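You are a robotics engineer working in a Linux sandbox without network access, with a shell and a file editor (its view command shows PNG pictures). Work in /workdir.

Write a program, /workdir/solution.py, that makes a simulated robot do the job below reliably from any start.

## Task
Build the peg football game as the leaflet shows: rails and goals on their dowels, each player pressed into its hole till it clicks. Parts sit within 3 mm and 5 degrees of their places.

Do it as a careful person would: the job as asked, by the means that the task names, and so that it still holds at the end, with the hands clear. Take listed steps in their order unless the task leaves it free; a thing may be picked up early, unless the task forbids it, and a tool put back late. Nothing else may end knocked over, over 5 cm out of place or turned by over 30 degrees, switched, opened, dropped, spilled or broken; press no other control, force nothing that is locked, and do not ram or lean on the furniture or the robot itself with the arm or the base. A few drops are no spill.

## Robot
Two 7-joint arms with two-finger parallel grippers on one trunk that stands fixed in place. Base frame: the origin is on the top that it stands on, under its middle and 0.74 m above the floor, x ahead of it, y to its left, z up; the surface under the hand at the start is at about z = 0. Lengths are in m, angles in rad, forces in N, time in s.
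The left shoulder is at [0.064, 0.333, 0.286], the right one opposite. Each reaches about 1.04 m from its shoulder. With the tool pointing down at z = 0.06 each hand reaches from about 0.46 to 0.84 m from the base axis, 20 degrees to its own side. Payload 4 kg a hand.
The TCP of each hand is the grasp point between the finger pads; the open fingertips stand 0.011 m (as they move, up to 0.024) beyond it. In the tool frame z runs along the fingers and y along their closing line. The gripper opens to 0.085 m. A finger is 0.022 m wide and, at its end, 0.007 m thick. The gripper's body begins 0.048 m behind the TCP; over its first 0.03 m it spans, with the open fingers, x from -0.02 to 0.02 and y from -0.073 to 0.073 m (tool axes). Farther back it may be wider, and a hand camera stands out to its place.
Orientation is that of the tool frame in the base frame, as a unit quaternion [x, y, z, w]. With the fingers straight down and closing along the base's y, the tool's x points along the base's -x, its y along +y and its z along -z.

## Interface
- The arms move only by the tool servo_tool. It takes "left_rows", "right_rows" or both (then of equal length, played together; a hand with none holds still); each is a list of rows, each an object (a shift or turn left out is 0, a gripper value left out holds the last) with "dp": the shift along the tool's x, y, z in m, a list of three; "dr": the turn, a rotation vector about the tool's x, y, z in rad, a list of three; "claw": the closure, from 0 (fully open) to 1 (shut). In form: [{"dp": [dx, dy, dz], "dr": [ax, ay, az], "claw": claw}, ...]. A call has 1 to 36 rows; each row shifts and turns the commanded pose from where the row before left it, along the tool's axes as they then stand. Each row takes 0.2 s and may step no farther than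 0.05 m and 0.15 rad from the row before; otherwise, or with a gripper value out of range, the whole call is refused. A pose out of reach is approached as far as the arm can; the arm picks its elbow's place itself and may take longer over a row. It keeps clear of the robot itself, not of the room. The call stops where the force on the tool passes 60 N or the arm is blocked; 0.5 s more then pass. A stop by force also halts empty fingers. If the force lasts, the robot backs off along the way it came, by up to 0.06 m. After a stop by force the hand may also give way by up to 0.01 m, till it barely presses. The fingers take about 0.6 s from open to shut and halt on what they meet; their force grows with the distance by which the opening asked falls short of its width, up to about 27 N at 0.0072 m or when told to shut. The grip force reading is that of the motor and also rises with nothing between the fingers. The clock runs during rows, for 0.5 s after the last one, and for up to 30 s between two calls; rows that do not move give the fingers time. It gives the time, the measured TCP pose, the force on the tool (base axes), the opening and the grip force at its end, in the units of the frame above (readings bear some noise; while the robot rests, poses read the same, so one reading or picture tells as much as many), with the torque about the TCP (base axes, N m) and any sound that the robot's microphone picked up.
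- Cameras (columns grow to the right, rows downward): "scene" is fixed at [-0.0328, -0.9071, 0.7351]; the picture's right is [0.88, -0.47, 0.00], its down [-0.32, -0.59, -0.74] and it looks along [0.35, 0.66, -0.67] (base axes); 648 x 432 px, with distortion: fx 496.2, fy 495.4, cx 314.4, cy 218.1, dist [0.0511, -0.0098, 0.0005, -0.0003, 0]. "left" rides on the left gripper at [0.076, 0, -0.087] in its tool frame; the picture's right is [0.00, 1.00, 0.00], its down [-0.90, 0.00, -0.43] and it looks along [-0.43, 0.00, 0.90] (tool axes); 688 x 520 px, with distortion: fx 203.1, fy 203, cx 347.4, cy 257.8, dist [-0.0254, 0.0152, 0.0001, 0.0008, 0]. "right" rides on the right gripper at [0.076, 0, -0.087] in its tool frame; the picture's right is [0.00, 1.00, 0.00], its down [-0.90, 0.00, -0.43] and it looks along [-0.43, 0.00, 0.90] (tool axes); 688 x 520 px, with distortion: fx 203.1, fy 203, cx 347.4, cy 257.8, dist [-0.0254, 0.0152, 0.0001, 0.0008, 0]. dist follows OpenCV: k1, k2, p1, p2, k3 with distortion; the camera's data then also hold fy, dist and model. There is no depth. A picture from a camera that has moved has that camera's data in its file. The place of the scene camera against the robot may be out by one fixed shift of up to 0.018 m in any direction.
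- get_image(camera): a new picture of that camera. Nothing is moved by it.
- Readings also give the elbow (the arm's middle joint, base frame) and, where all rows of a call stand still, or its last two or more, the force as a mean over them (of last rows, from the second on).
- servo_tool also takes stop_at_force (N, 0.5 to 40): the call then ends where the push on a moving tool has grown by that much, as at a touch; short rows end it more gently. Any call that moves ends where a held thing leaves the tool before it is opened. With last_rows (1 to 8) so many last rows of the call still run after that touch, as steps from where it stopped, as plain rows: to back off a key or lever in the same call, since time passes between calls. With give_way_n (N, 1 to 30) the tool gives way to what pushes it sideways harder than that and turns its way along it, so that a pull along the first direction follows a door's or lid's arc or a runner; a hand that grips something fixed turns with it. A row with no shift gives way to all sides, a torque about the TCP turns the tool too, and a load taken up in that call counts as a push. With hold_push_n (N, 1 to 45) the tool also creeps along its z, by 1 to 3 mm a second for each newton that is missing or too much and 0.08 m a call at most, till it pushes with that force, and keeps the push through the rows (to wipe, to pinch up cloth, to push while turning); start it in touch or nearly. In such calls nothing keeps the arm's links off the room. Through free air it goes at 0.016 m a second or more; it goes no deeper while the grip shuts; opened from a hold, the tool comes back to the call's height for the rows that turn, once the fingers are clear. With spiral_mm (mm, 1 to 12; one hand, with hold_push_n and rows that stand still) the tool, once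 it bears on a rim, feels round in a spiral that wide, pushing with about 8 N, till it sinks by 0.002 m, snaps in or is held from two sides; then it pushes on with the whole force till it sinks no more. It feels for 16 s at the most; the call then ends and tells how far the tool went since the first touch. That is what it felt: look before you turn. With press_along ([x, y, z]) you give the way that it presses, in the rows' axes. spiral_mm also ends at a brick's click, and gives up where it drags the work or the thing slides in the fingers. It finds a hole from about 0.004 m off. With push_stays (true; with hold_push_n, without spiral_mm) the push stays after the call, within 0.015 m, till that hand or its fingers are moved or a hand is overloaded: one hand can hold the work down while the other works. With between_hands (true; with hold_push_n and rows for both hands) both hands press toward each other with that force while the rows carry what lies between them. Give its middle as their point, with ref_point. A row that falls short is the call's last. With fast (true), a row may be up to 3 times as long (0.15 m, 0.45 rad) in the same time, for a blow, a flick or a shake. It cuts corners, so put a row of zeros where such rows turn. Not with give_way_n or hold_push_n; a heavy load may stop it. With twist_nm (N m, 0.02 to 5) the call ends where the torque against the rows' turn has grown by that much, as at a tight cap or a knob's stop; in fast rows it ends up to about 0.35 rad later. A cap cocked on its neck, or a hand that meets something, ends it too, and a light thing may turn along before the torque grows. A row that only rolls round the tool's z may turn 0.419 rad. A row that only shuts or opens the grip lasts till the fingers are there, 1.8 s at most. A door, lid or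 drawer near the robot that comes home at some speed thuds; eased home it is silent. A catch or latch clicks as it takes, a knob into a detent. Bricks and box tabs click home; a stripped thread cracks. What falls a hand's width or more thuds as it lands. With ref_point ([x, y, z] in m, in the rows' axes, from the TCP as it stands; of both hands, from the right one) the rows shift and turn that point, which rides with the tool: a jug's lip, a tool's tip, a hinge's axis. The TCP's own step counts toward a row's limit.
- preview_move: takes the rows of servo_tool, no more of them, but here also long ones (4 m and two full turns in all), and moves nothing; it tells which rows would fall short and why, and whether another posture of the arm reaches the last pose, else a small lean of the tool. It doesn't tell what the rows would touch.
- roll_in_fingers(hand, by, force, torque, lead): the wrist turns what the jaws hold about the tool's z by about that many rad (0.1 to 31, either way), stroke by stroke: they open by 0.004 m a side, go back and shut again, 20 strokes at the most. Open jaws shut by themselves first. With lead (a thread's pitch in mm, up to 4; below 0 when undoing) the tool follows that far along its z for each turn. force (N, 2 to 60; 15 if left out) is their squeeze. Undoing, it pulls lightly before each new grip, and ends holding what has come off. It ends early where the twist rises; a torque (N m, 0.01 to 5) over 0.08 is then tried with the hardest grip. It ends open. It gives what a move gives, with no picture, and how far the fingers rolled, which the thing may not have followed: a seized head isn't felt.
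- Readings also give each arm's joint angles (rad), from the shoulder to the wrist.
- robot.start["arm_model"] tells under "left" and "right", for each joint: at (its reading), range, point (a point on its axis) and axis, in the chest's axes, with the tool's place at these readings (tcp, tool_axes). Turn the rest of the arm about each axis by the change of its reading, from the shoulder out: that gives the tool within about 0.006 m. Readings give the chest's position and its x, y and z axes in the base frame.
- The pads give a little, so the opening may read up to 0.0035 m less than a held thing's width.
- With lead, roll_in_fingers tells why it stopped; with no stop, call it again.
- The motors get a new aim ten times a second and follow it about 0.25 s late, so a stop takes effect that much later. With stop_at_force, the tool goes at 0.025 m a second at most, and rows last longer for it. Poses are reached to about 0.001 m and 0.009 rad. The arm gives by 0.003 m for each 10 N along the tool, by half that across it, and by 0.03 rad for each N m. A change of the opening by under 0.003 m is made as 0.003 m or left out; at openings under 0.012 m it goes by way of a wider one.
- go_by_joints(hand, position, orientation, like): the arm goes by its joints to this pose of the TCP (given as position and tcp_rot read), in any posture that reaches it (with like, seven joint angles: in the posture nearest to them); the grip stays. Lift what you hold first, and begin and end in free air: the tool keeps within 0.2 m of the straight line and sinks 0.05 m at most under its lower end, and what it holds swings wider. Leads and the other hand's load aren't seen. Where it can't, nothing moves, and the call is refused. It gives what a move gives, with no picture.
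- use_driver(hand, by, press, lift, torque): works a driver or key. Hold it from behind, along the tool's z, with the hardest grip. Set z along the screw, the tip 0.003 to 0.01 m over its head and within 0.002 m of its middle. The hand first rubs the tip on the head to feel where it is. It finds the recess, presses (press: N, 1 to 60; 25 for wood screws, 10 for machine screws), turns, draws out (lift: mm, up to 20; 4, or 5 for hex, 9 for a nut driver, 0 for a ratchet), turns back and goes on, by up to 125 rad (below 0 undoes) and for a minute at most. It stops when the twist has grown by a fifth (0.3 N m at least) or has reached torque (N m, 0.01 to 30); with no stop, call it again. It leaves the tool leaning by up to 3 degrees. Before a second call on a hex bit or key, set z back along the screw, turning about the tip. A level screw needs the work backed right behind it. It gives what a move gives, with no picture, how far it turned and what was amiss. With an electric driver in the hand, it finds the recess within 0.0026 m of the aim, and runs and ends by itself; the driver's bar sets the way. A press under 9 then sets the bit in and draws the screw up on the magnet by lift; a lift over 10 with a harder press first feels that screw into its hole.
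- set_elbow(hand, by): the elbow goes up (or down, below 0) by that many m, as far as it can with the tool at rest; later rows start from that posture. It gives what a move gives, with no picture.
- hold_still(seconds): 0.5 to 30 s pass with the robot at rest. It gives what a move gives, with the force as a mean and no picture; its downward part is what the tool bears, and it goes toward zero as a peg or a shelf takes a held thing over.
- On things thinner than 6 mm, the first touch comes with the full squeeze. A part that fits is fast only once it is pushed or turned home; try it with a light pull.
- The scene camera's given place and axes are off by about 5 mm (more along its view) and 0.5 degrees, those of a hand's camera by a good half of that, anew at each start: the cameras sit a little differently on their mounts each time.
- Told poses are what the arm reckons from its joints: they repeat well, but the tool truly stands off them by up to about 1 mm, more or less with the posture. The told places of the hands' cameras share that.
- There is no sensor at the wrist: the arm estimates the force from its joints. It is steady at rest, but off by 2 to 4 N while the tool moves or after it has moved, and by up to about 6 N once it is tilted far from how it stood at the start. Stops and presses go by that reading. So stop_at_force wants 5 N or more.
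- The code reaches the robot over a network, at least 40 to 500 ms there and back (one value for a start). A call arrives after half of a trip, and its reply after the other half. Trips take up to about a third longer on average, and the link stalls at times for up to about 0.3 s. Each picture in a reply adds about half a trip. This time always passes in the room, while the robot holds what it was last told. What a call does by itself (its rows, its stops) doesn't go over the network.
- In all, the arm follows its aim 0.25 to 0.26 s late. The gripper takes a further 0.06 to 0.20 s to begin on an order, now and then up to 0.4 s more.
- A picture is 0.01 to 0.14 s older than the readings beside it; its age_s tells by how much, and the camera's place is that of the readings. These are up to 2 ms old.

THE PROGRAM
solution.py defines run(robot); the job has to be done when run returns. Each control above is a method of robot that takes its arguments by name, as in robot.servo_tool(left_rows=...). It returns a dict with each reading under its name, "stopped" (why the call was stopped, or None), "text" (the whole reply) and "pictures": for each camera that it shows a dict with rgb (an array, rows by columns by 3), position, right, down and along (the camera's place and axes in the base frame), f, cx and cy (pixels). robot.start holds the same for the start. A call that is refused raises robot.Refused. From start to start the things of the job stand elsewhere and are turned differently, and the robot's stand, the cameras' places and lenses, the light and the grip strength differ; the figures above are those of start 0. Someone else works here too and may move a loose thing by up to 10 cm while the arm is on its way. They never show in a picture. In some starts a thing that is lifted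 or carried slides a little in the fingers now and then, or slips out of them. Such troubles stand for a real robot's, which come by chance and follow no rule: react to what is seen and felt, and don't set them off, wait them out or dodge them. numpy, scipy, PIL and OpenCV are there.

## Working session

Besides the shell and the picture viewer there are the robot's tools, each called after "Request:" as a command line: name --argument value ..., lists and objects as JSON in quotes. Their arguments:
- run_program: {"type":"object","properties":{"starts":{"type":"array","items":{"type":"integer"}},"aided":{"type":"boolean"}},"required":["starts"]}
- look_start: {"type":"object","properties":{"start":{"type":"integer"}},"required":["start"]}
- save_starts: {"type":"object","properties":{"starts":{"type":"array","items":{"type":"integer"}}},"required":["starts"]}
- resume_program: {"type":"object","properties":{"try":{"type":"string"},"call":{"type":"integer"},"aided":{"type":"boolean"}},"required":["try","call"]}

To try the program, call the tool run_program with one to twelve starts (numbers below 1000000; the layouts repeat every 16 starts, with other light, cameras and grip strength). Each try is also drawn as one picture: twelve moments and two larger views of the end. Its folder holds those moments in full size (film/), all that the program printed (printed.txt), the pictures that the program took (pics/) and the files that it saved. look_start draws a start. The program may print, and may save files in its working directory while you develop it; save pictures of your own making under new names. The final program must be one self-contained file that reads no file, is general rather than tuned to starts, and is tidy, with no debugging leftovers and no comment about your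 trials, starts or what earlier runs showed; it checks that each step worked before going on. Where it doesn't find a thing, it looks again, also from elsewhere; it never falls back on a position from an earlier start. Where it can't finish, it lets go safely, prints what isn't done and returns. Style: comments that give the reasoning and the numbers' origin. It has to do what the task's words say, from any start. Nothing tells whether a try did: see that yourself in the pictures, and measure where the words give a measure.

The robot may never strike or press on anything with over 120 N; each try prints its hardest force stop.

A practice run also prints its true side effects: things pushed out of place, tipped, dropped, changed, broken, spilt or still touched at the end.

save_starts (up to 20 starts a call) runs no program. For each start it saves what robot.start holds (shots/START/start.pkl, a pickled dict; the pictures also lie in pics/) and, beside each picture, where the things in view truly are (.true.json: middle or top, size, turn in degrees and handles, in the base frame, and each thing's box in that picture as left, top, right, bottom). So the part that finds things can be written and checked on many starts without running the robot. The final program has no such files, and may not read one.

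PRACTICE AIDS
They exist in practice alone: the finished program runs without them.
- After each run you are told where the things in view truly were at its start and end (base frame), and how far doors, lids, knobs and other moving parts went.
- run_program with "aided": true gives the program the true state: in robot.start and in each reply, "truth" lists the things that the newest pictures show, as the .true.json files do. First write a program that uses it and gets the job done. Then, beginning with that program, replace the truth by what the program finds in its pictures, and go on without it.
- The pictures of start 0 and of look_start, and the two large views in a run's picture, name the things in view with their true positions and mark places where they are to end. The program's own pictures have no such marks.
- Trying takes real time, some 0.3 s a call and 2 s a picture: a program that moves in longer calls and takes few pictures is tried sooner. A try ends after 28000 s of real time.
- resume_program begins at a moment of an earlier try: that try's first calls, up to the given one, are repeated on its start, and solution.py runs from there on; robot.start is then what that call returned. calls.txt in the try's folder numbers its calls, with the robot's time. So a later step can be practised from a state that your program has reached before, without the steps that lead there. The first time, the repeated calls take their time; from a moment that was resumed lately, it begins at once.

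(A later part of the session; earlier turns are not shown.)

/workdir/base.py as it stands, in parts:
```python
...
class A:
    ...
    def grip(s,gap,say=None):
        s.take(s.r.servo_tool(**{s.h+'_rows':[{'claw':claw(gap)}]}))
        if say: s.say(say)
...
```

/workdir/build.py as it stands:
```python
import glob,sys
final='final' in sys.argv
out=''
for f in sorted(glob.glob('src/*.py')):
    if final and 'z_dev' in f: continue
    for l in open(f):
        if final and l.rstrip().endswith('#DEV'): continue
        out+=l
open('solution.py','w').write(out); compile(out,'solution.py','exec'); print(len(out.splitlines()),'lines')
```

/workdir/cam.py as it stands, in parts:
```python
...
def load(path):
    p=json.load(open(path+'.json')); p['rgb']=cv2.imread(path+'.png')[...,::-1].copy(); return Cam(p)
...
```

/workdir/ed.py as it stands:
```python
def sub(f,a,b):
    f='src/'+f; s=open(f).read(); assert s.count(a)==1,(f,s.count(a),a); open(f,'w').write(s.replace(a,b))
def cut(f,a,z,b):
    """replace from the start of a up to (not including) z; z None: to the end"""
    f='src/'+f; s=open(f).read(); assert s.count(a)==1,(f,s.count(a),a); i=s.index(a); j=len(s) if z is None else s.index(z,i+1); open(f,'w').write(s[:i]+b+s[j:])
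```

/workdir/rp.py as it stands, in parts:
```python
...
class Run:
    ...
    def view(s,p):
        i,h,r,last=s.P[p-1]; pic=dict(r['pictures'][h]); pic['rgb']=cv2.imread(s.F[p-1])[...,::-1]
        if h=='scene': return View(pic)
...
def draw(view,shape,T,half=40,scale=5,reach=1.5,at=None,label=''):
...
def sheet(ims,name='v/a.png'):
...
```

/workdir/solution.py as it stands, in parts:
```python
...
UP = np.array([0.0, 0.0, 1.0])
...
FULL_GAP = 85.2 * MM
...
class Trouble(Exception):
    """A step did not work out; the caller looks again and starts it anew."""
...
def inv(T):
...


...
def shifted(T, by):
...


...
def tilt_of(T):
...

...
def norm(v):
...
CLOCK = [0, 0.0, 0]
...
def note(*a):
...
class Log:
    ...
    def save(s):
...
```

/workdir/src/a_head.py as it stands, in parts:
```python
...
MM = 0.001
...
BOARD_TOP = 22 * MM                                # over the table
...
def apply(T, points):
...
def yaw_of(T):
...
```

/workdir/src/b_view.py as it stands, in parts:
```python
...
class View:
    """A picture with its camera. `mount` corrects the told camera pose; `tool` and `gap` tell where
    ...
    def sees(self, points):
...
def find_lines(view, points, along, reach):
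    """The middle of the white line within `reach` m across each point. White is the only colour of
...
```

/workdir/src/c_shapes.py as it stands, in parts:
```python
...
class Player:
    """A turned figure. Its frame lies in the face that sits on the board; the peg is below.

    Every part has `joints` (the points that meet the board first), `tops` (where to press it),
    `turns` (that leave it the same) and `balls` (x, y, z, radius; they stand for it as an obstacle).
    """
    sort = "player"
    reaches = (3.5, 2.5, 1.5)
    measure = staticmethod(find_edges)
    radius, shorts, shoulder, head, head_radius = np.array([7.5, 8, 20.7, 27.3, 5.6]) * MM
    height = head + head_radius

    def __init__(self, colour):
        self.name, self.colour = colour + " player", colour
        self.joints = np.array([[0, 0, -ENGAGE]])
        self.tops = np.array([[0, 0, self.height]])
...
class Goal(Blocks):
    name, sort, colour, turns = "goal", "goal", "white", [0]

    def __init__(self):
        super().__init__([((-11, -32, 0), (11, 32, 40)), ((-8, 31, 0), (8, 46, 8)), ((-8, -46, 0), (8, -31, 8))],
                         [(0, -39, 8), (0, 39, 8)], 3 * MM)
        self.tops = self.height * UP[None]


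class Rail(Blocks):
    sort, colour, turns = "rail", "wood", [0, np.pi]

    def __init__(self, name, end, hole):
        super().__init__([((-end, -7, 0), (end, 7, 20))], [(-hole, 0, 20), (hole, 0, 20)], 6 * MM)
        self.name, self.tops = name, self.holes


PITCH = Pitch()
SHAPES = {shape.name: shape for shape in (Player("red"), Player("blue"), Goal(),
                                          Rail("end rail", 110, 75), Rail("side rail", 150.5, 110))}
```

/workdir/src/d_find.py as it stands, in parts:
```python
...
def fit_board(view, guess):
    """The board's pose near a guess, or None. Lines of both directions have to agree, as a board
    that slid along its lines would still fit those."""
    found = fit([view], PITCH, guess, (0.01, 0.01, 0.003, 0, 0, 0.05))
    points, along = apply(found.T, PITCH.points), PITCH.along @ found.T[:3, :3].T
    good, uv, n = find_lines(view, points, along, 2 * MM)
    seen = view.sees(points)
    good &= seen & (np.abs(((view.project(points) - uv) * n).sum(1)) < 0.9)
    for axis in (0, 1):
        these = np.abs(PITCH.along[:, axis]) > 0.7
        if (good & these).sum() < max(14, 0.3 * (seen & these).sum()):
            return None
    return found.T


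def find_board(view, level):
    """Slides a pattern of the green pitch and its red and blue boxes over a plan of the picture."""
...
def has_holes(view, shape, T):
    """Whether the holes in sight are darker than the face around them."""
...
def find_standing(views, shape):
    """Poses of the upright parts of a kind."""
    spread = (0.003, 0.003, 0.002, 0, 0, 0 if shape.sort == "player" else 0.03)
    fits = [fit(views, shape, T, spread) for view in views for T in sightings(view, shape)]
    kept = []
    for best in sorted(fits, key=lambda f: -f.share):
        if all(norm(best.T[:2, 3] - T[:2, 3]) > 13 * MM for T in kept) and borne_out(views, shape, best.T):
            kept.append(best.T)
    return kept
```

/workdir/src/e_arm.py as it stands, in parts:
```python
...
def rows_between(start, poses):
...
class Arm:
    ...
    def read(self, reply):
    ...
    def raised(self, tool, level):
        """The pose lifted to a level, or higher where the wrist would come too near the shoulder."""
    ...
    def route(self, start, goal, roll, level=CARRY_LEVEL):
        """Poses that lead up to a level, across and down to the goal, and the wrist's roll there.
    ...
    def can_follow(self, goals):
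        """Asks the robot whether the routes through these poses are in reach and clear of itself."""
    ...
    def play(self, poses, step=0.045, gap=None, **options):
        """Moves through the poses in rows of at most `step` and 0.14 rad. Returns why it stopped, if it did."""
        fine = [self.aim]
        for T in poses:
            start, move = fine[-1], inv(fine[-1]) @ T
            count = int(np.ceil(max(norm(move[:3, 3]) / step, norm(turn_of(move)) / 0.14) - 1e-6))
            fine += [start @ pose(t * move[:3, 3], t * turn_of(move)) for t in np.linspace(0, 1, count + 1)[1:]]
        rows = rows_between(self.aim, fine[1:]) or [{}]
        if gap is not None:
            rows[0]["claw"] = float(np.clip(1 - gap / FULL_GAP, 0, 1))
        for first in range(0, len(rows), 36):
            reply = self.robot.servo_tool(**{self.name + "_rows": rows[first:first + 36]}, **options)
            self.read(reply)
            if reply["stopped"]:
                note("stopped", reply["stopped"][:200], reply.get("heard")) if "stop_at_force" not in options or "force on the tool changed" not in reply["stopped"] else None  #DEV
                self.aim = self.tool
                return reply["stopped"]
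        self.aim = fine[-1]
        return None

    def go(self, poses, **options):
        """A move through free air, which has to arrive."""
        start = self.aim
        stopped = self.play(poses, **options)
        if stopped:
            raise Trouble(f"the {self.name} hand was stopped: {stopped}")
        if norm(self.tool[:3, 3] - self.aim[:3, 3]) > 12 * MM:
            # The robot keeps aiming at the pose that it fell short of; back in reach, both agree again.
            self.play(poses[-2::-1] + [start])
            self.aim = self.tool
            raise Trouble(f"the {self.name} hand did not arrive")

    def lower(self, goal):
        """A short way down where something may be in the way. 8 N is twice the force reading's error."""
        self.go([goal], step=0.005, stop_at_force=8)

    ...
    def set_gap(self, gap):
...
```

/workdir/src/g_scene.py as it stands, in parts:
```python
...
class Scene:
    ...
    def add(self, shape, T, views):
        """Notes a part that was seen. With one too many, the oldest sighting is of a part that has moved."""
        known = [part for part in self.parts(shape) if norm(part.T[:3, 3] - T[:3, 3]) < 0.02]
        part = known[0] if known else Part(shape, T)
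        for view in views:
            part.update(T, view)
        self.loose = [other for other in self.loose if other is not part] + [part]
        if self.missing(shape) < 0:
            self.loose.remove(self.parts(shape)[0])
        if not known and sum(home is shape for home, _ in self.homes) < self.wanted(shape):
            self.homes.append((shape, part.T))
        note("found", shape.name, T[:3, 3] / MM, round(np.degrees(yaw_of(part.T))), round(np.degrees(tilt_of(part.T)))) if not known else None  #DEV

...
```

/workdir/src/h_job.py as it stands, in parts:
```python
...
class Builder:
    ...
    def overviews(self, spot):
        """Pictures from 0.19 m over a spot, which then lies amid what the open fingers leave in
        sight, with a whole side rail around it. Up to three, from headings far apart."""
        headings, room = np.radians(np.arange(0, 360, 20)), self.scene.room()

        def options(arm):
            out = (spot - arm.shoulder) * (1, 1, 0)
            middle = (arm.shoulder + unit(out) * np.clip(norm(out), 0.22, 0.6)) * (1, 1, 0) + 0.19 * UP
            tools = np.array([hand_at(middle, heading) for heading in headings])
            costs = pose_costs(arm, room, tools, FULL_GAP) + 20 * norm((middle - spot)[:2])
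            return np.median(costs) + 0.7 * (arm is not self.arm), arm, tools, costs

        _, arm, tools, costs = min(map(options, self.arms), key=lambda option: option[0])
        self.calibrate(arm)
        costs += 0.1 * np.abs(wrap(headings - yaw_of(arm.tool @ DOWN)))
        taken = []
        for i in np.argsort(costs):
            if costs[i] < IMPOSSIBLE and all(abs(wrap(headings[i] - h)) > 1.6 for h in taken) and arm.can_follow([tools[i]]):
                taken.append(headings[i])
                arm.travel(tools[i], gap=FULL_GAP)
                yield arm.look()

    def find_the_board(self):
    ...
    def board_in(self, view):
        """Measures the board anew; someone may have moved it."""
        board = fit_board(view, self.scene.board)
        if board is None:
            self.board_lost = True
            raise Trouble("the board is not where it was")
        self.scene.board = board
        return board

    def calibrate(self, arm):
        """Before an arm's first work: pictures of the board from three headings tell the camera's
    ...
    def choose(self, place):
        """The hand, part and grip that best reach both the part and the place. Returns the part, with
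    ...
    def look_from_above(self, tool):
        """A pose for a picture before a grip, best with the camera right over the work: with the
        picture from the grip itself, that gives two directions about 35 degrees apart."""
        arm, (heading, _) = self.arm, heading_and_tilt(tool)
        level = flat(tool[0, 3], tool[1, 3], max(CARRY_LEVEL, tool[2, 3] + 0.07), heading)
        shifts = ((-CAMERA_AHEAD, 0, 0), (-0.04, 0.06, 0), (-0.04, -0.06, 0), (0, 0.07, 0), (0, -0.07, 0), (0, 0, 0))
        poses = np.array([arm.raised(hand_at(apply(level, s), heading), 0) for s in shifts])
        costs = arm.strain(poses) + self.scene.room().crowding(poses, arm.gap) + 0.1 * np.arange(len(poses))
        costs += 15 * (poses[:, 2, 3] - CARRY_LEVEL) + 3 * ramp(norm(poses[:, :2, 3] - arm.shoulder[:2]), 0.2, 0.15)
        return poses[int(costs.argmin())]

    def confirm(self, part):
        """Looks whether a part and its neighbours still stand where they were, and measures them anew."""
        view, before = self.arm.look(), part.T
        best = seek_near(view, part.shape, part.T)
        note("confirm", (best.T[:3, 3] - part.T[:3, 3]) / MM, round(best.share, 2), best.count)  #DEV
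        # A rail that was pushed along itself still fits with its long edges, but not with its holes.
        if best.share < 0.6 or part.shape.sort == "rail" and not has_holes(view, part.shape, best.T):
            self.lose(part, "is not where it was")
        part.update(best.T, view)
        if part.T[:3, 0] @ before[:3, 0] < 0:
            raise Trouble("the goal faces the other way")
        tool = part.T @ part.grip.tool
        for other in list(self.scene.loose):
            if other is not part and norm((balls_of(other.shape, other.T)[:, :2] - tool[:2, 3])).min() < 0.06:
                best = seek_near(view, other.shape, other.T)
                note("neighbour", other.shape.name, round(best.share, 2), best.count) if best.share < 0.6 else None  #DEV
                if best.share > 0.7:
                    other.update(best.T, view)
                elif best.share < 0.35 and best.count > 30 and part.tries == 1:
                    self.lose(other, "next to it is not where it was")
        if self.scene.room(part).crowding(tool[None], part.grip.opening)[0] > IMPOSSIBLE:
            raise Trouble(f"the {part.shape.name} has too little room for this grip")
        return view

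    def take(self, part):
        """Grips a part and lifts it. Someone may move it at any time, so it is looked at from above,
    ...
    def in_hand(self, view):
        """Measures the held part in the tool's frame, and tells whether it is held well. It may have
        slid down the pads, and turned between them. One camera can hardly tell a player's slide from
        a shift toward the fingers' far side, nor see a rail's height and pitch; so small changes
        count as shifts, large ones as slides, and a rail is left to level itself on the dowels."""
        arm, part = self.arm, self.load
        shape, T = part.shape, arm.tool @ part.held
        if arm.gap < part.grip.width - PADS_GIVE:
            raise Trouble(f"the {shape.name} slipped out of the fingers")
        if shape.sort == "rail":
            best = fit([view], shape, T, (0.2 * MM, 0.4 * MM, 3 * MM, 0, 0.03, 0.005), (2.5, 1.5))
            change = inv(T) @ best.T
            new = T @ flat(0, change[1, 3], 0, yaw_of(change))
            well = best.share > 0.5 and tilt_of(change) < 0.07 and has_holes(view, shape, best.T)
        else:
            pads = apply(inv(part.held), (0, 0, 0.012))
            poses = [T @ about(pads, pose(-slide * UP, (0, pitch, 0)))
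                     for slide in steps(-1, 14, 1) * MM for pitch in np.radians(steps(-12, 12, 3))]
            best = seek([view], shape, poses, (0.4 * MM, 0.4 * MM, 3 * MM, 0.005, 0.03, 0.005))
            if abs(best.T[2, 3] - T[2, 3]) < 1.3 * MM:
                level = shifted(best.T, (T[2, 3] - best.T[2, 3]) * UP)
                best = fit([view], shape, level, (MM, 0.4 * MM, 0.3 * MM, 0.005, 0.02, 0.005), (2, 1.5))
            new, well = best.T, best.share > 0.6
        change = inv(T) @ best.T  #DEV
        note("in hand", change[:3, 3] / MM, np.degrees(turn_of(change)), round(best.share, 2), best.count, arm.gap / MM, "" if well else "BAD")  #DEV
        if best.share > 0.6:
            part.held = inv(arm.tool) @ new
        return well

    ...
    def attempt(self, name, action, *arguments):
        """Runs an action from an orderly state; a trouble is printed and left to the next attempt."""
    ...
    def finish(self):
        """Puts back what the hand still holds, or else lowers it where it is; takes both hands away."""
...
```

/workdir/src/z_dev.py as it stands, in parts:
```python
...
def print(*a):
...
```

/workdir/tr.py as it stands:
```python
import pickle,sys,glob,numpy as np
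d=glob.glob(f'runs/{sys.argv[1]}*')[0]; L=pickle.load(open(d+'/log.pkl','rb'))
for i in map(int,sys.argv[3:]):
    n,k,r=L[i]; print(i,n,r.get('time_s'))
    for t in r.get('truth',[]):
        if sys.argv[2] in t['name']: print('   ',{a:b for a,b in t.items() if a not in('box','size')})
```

```bash
cd /workdir && cat > t9.py <<'E'
import pickle,glob,re,collections
seen=collections.Counter()
for d in sorted(glob.glob('runs/015*')):
    L=pickle.load(open(d+'/log.pkl','rb'))
    for i,(n,k,r) in enumerate(L):
        if n in('servo_tool','preview_move'):
            t=r['text']
            for l in t.split('\n')[:2]:
                if l.startswith(('time_s','left_','right_')): continue
                key=n[:4]+' '+re.sub(r'-?[\d.]+','#',l)[:420]
                key=key.replace('left','X').replace('right','X')
                seen[key]+=1
for k,c in seen.most_common(30): print(c,k)
E
python3 t9.py; grep -h "##" runs/015*/notes.txt | sed 's/.*board: //; s/^\[[^]]*\] //' | cut -c1-110 | sort | uniq -c | sort -rn
```

```text
1548 prev every row is in reach
3 prev X hand would fall short: row #, #, #, # (row #: the arm would meet the other arm; short by # m and # rad; another posture of the arm reaches the last pose)
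2 prev X hand would fall short: row #, #, #, #, #, #, # (row #: the arm would meet the other arm; short by # m and # rad; another posture of the arm reaches the last pose)
1 prev X hand would fall short: row #, #, #, #, #, # (row #: the arm would meet the other arm; short by # m and # rad; another posture of the arm reaches the last pose)
1 prev X hand would fall short: row #, #, #, #, # (row #: the arm would meet the other arm; short by # m and # rad; another posture of the arm reaches the last pose)
     66 the left hand did not arrive
     33 the rail has sagged in the fingers
      4 the red player is not where it was
      3 the right hand did not arrive
      2 the right hand was stopped: stopped in row 8 (right hand): the force on the tool changed by as much as was ask
      2 the right hand was stopped: stopped in row 2 (right hand): the held thing left the tool; the commanded pose is
      2 the red player next to it is not where it was
      2 the red player moved
      2 the board is not where it was
      2 ## the side rails: the board is not where it was
      1 the side rail is not where it was
      1 the right hand was stopped: stopped in row 9 (right hand): the force on the tool changed by as much as was ask
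      1 the right hand was stopped: stopped in row 8 (right hand): the held thing left the tool; the commanded pose is
      1 the right hand was stopped: stopped in row 7 (right hand): the force on the tool changed by as much as was ask
      1 the right hand was stopped: stopped in row 4 (right hand): the held thing left the tool; the commanded pose is
      1 the right hand was stopped: stopped in row 3 (right hand): the held thing left the tool; the commanded pose is
      1 the right hand was stopped: stopped in row 13 (right hand): the held thing left the tool; the commanded pose i
      1 the right hand was stopped: stopped in row 12 (right hand): the force on the tool changed by as much as was as
      1 the goal is not where it was
      1 the goal faces the other way
      1 the end rail slipped out of the fingers
      1 the blue player next to it is not where it was
      1 the blue player is not where it was
```

```bash
cd /workdir && cat > t9.py <<'E'
import pickle,glob,re,collections
seen=collections.Counter()
for d in sorted(glob.glob('runs/015*')):
    L=pickle.load(open(d+'/log.pkl','rb'))
    for i,(n,k,r) in enumerate(L):
        if n in('servo_tool',):
            t=r['text']
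            for l in t.split('\n'):
                if re.match(r'(time_s|left_|right_|chest)',l): continue
                key=n[:4]+' '+re.sub(r'-?[\d.]+','#',l)[:520]
                key=key.replace('left','X').replace('right','X')
                seen[key]+=1
for k,c in seen.most_common(30): print(c,k)
print(r.keys())
E
python3 t9.py; grep -n -B6 -A3 "board is not" runs/015_start45/notes.txt | cut -c1-200; grep -n -B3 -A3 "board is not" runs/015_start43/notes.txt | cut -c1-200
```

```text
6333 serv X joints allow a turn about the tool's z of: [#, #]
304 serv stopped in row # (X hand): the force on the tool changed by as much as was asked; the commanded pose now lies on the row's line, as far along as the tool got
120 serv heard: snap
65 serv X hand out of reach, approached as far as the arm can: row # (row #: the arm would meet the robot's body; short by # m and # rad)
6 serv stopped in row # (X hand): the held thing X the tool; the commanded pose is now the measured one
4 serv the X tool went since the first touch: [#, #, #]
4 serv stopped in row # (X hand): it sank and bears again, or is held from two sides; the commanded pose is now the measured one
1 serv heard: thud
dict_keys(['stopped', 'text', 'time_s', 'left_position', 'left_tcp_rot', 'left_contact_force', 'left_ft_torque', 'left_finger_gap', 'left_grasp_force', 'left_joint angles', 'left_elbow', 'right_position', 'right_tcp_rot', 'right_contact_force', 'right_ft_torque', 'right_finger_gap', 'right_grasp_force', 'right_joint angles', 'right_elbow', "left joints allow a turn about the tool's z of", 'chest position', 'chest axes', 'truth', 'pictures'])
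156-[407 535s p89] confirm [-0.06  0.27 -0.  ] 0.98 118
157-[409 537s p90] confirm [ 0.11  0.33 -0.  ] 0.86 131
158-[411 538s p91] confirm [ 0.27 -0.19 -0.  ] 0.98 135
159-[414 542s p92] both [-0.22 -0.18  0.04] 0.79 0.82 [ 435.91 -500.1     5.1 ] [-0.09  0.01 -0.  ]
160-[415 545s p92] gripped 63.9 [1.7 0.6 0.7] [-9.76 -0.55 31.14]
161-[418 550s p93] in hand [-0.05  0.16  0.06] [-0.    0.91  0.02] 0.76 59 63.9 
162:[418 550s p93] ## the goal at (137.5, 0) mm on the board: the board is not where it was
163-[421 556s p94] in hand [-0.26 -0.22  0.02] [-0.03 -0.59 -0.05] 0.96 56 63.9 
164-[428 566s p95] plan the goal at (137.5, 0) mm on the board right 4.62 [ 435.82 -500.09    5.1 ] grip [-1.46  0.   34.02] 0.08 20.0 headings [  1. -92.]
165-[430 571s p96] confirm [ 0.05 -1.24  0.  ] 0.98 118
166-[432 572s p97] confirm [-0.16  0.34 -0.  ] 0.88 131
167-[434 576s p98] both [-0.05 -0.13 -0.01] 0.85 0.71 [ 435.74 -501.28    5.11] [-0.08  0.17 -0.  ]
168-[435 578s p98] gripped 63.9 [ 0.8 -0.6 -1.7] [-10.36  -0.54  33.03]
169-[438 583s p99] in hand [ 0.56  0.13 -0.06] [-0.03 -0.6  -0.06] 0.83 58 63.9 
170:[438 583s p99] ## the goal at (137.5, 0) mm on the board: the board is not where it was
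171-[441 588s p100] in hand [-1.31 -0.24  0.04] [-0.01  0.81  0.01] 0.96 56 63.9 
172-[448 599s p101] plan the goal at (137.5, 0) mm on the board right 5.51 [ 435.67 -501.11    5.11] grip [-0.95  0.   33.56] 0.08 15.0 headings [-179.   88.]
173-[450 606s p102] confirm [ 1.84 -2.54 -0.  ] 0.87 139
1:[3 22s p1] ## the side rails: the board is not where it was
2-[14 37s p6] mount [-4.39  2.19 -5.16] [ 0.1  -0.1  -0.21] -0.007458094324789089 [0.08 0.22]
3-[20 46s p8] found end rail [296.42 339.21   4.74] 0 0
4-[20 46s p8] found end rail [296.57 391.84   4.96] 0 0
```

```bash
cd /workdir && cat > t8.py <<'E'
exec(open('rp.py').read())
R=Run('015_start45'); v=R.view(93); 
b=find_board(R.view(95),BOARD_TOP); print(b[:3,3],yaw_of(b))
ims=[draw(v,PITCH,b,half=(340,250),scale=1,reach=2*MM,at=np.array([344,260]))]
points, along = apply(b, PITCH.points), PITCH.along @ b[:3, :3].T
good, uv, n = find_lines(v, points, along, 2 * MM); seen=v.sees(points)
for axis in (0,1):
    these=np.abs(PITCH.along[:, axis]) > 0.7; print((seen&these).sum(),(good&seen&these).sum())
R=Run('015_start43'); v=R.view(1); 
pic=dict(R.L[0][2]['pictures']['left'])
b=find_board(R.view(3),BOARD_TOP); print(b[:3,3],yaw_of(b))
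for h in ('left','right'):
    pic=dict(R.L[0][2]['pictures'][h]); f=glob.glob(f'runs/015_start43/pics/000_{h}*')
    if f:
        pic['rgb']=cv2.imread([x for x in f if x.endswith('png')][0])[...,::-1]; b0=find_board(View(pic),BOARD_TOP); print(h,None if b0 is None else (b0[:3,3],yaw_of(b0)))
ims.append(draw(v,PITCH,b,half=(340,250),scale=1,reach=2*MM,at=np.array([344,260])))
sheet(ims)
E
python3 t8.py; ls runs/015_start43/pics | head -5; python3 tr.py 015_start43 board 0 3
```

```text
[ 0.29 -0.19  0.02] -1.6059893165192094
31 13
56 36
[0.26 0.08 0.02] -3.11565684229011
left (array([0.26, 0.08, 0.02]), -3.1179952142489737)
right (array([0.26, 0.08, 0.02]), -3.1210792039343462)
000_left.json
000_left.png
000_right.json
000_right.png
000_scene.json
0 start 0.0
    {'name': 'football board', 'centre': [0.261, 0.076, 0.016], 'yaw': -179.0, 'tilt': 0, 'foot_top_z': [0.0, 0.032]}
3 get_image None
    {'name': 'football board', 'centre': [0.261, 0.076, 0.016], 'yaw': -179.0, 'tilt': 0, 'foot_top_z': [0.0, 0.032]}
```

View /workdir/v/a.png

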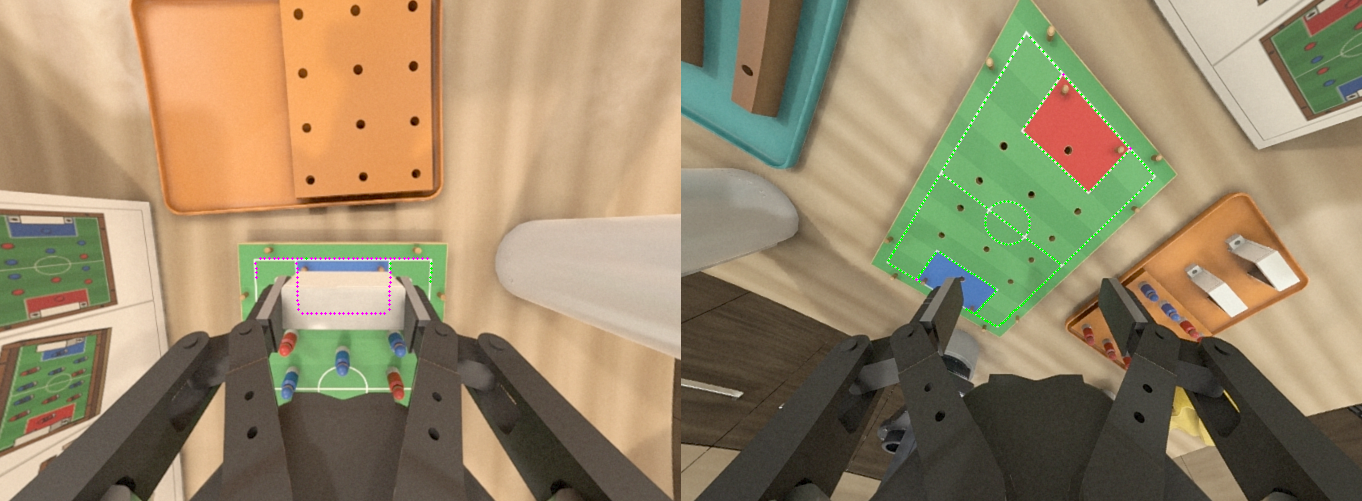

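```bash
cd /workdir && cp -r src src_v3 && cat > /tmp/e.py <<'E'
from ed import *
sub('h_job.py',' and tilt_of(change) < 0.07 and has_holes(view, shape, best.T)',' and tilt_of(change) < 0.07')
sub('d_find.py','max(14, 0.3 *','max(10, 0.3 *')
sub('h_job.py','''        board = fit_board(view, self.scene.board)
        if board is None:
''','''        board = fit_board(view, self.scene.board)
        if board is None and not self.load:
            board = find_board(view, BOARD_TOP)
        if board is None:
''')
sub('c_shapes.py','''    sort = "player"
''','''    sort, apart = "player", 20 * MM
''')
sub('c_shapes.py','name, sort, colour, turns = "goal", "goal", "white", [0]','name, sort, colour, turns, apart = "goal", "goal", "white", [0], 20 * MM')
sub('c_shapes.py','sort, colour, turns = "rail", "wood", [0, np.pi]','sort, colour, turns, apart = "rail", "wood", [0, np.pi], 13 * MM')
sub('c_shapes.py','''    `turns` (that leave it the same) and `balls` (x, y, z, radius; they stand for it as an obstacle).
''','''    `turns` (that leave it the same) and `balls` (x, y, z, radius; they stand for it as an obstacle).
    Two sightings that are less than `apart` from each other are of one part.
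''')
sub('d_find.py','> 13 * MM for T in kept','> shape.apart for T in kept')
sub('g_scene.py','T[:3, 3]) < 0.02]','T[:3, 3]) < shape.apart]')
cut('e_arm.py','    def go(self','    def lower(','''    def go(self, poses, **options):
        """A move through free air, which has to arrive. After a miss the next rows count from where
        the tool stands, so the last pose is asked for once more."""
        for way in (poses, poses[-1:]):
            stopped = self.play(way, **options)
            if stopped:
                raise Trouble(f"the {self.name} hand was stopped: {stopped}")
            if norm(self.tool[:3, 3] - self.aim[:3, 3]) < 12 * MM:
                return
            self.aim = self.tool
        raise Trouble(f"the {self.name} hand did not arrive")

''')
sub('e_arm.py','''            if reply["stopped"]:
''','''            stopped = reply["stopped"] or "out of reach" in reply["text"] and "the pose is out of reach"
            if stopped:
''')
sub('e_arm.py','''note("stopped", reply["stopped"][:200], reply.get("heard")) if "stop_at_force" not in options or "force on the tool changed" not in reply["stopped"] else None''','''note("stopped", stopped[:200], reply.get("heard"), reply["text"][:200] * (not reply["stopped"])) if "stop_at_force" not in options or "force on the tool changed" not in stopped else None''')
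sub('e_arm.py','''                return reply["stopped"]
''','''                return stopped
''')
cut('h_job.py','        return poses[int(costs.argmin())]','    def confirm(','''        for i in np.argsort(costs):
            if arm.can_follow([poses[i]]):
                return poses[i]
        raise Trouble("no pose to look at it is in reach")

''')
E
python3 /tmp/e.py
cat > x3.py <<'E'
def experiment(b):
    rng=np.random.default_rng(int(abs(b.robot.start['pictures']['scene']['f'])*1000)%100000)
    for shape in reversed(SHAPES.values()):
        b.attempt("look", b.look_for, shape)
    sc=b.scene; P=sc.places; variant=rng.integers(2)
    drops={2,8,11,13,14,16,17}|({12} if variant else {15})
    order=list(range(18)) if variant else list(range(15))+[15,16,17]
    if variant: order=list(range(14))+[15,14,16,17]
    def drop(place):
        part,seat=b.choose(place); part.tries+=1; b.calibrate(b.arm); b.take(part); arm=b.arm
        end=shifted(sc.board@seat@inv(part.held),0.02*UP)
        way=arm.route(arm.aim,end,arm.roll)[0]
        u=rng.random()
        if u<0.2: way=[arm.raised(arm.aim,rng.uniform(0.06,0.125))]
        elif u<0.85: way=way[:max(2,int(len(way)*rng.uniform(0.1,0.95)))]
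        else: way=way[:-1]+[shifted(end,rng.uniform(0,0.06)*UP)]
        rows=rows_between(arm.aim,way)
        if len(way)>3 and u<0.85:
            arm.go(way[:-3]); rows=rows_between(arm.aim,way[-3:]); rows[1]['claw']=float(1-min(FULL_GAP,part.grip.width+0.02)/FULL_GAP)
            arm.read(b.robot.servo_tool(**{arm.name+'_rows':rows})); arm.aim=way[-1]
        else:
            arm.go(way); arm.set_gap(min(FULL_GAP,part.grip.width+0.02))
        b.load=None; spot=apply(arm.tool,part.held[:3,3]); arm.go([arm.raised(arm.aim,0.15)])
        ps=[]
        for v in b.overviews(spot): ps.append(CLOCK[2])
        note('CASE',repr((part.shape.name,ps,spot.round(3).tolist(),round(u,2),sc.board.round(4).tolist(),[i for i,p in enumerate(P) if p.filled],[(q.shape.name,q.T.round(4).tolist()) for q in sc.loose])))
    sc.missing=lambda shape:0
    for i in order:
        b.lead=None
        if i in drops: b.attempt('drop',drop,P[i])
        else: b.attempt('fill',b.fill,P[i])
    b.finish()
E
python3 build.py && cat x3.py >> solution.py && cat >> solution.py <<'E'

def run(robot):
    robot = Log(robot)
    try:
        experiment(Builder(robot))
    finally:
        robot.save()
E
python3 -c "compile(open('solution.py').read(),'s','exec')"; df -h /workdir | tail -1; du -sh runs keep
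```

```text
1580 lines
/dev/vda        252G  5.8G   76G   8% /
2.2G	runs
1.1G	keep
```

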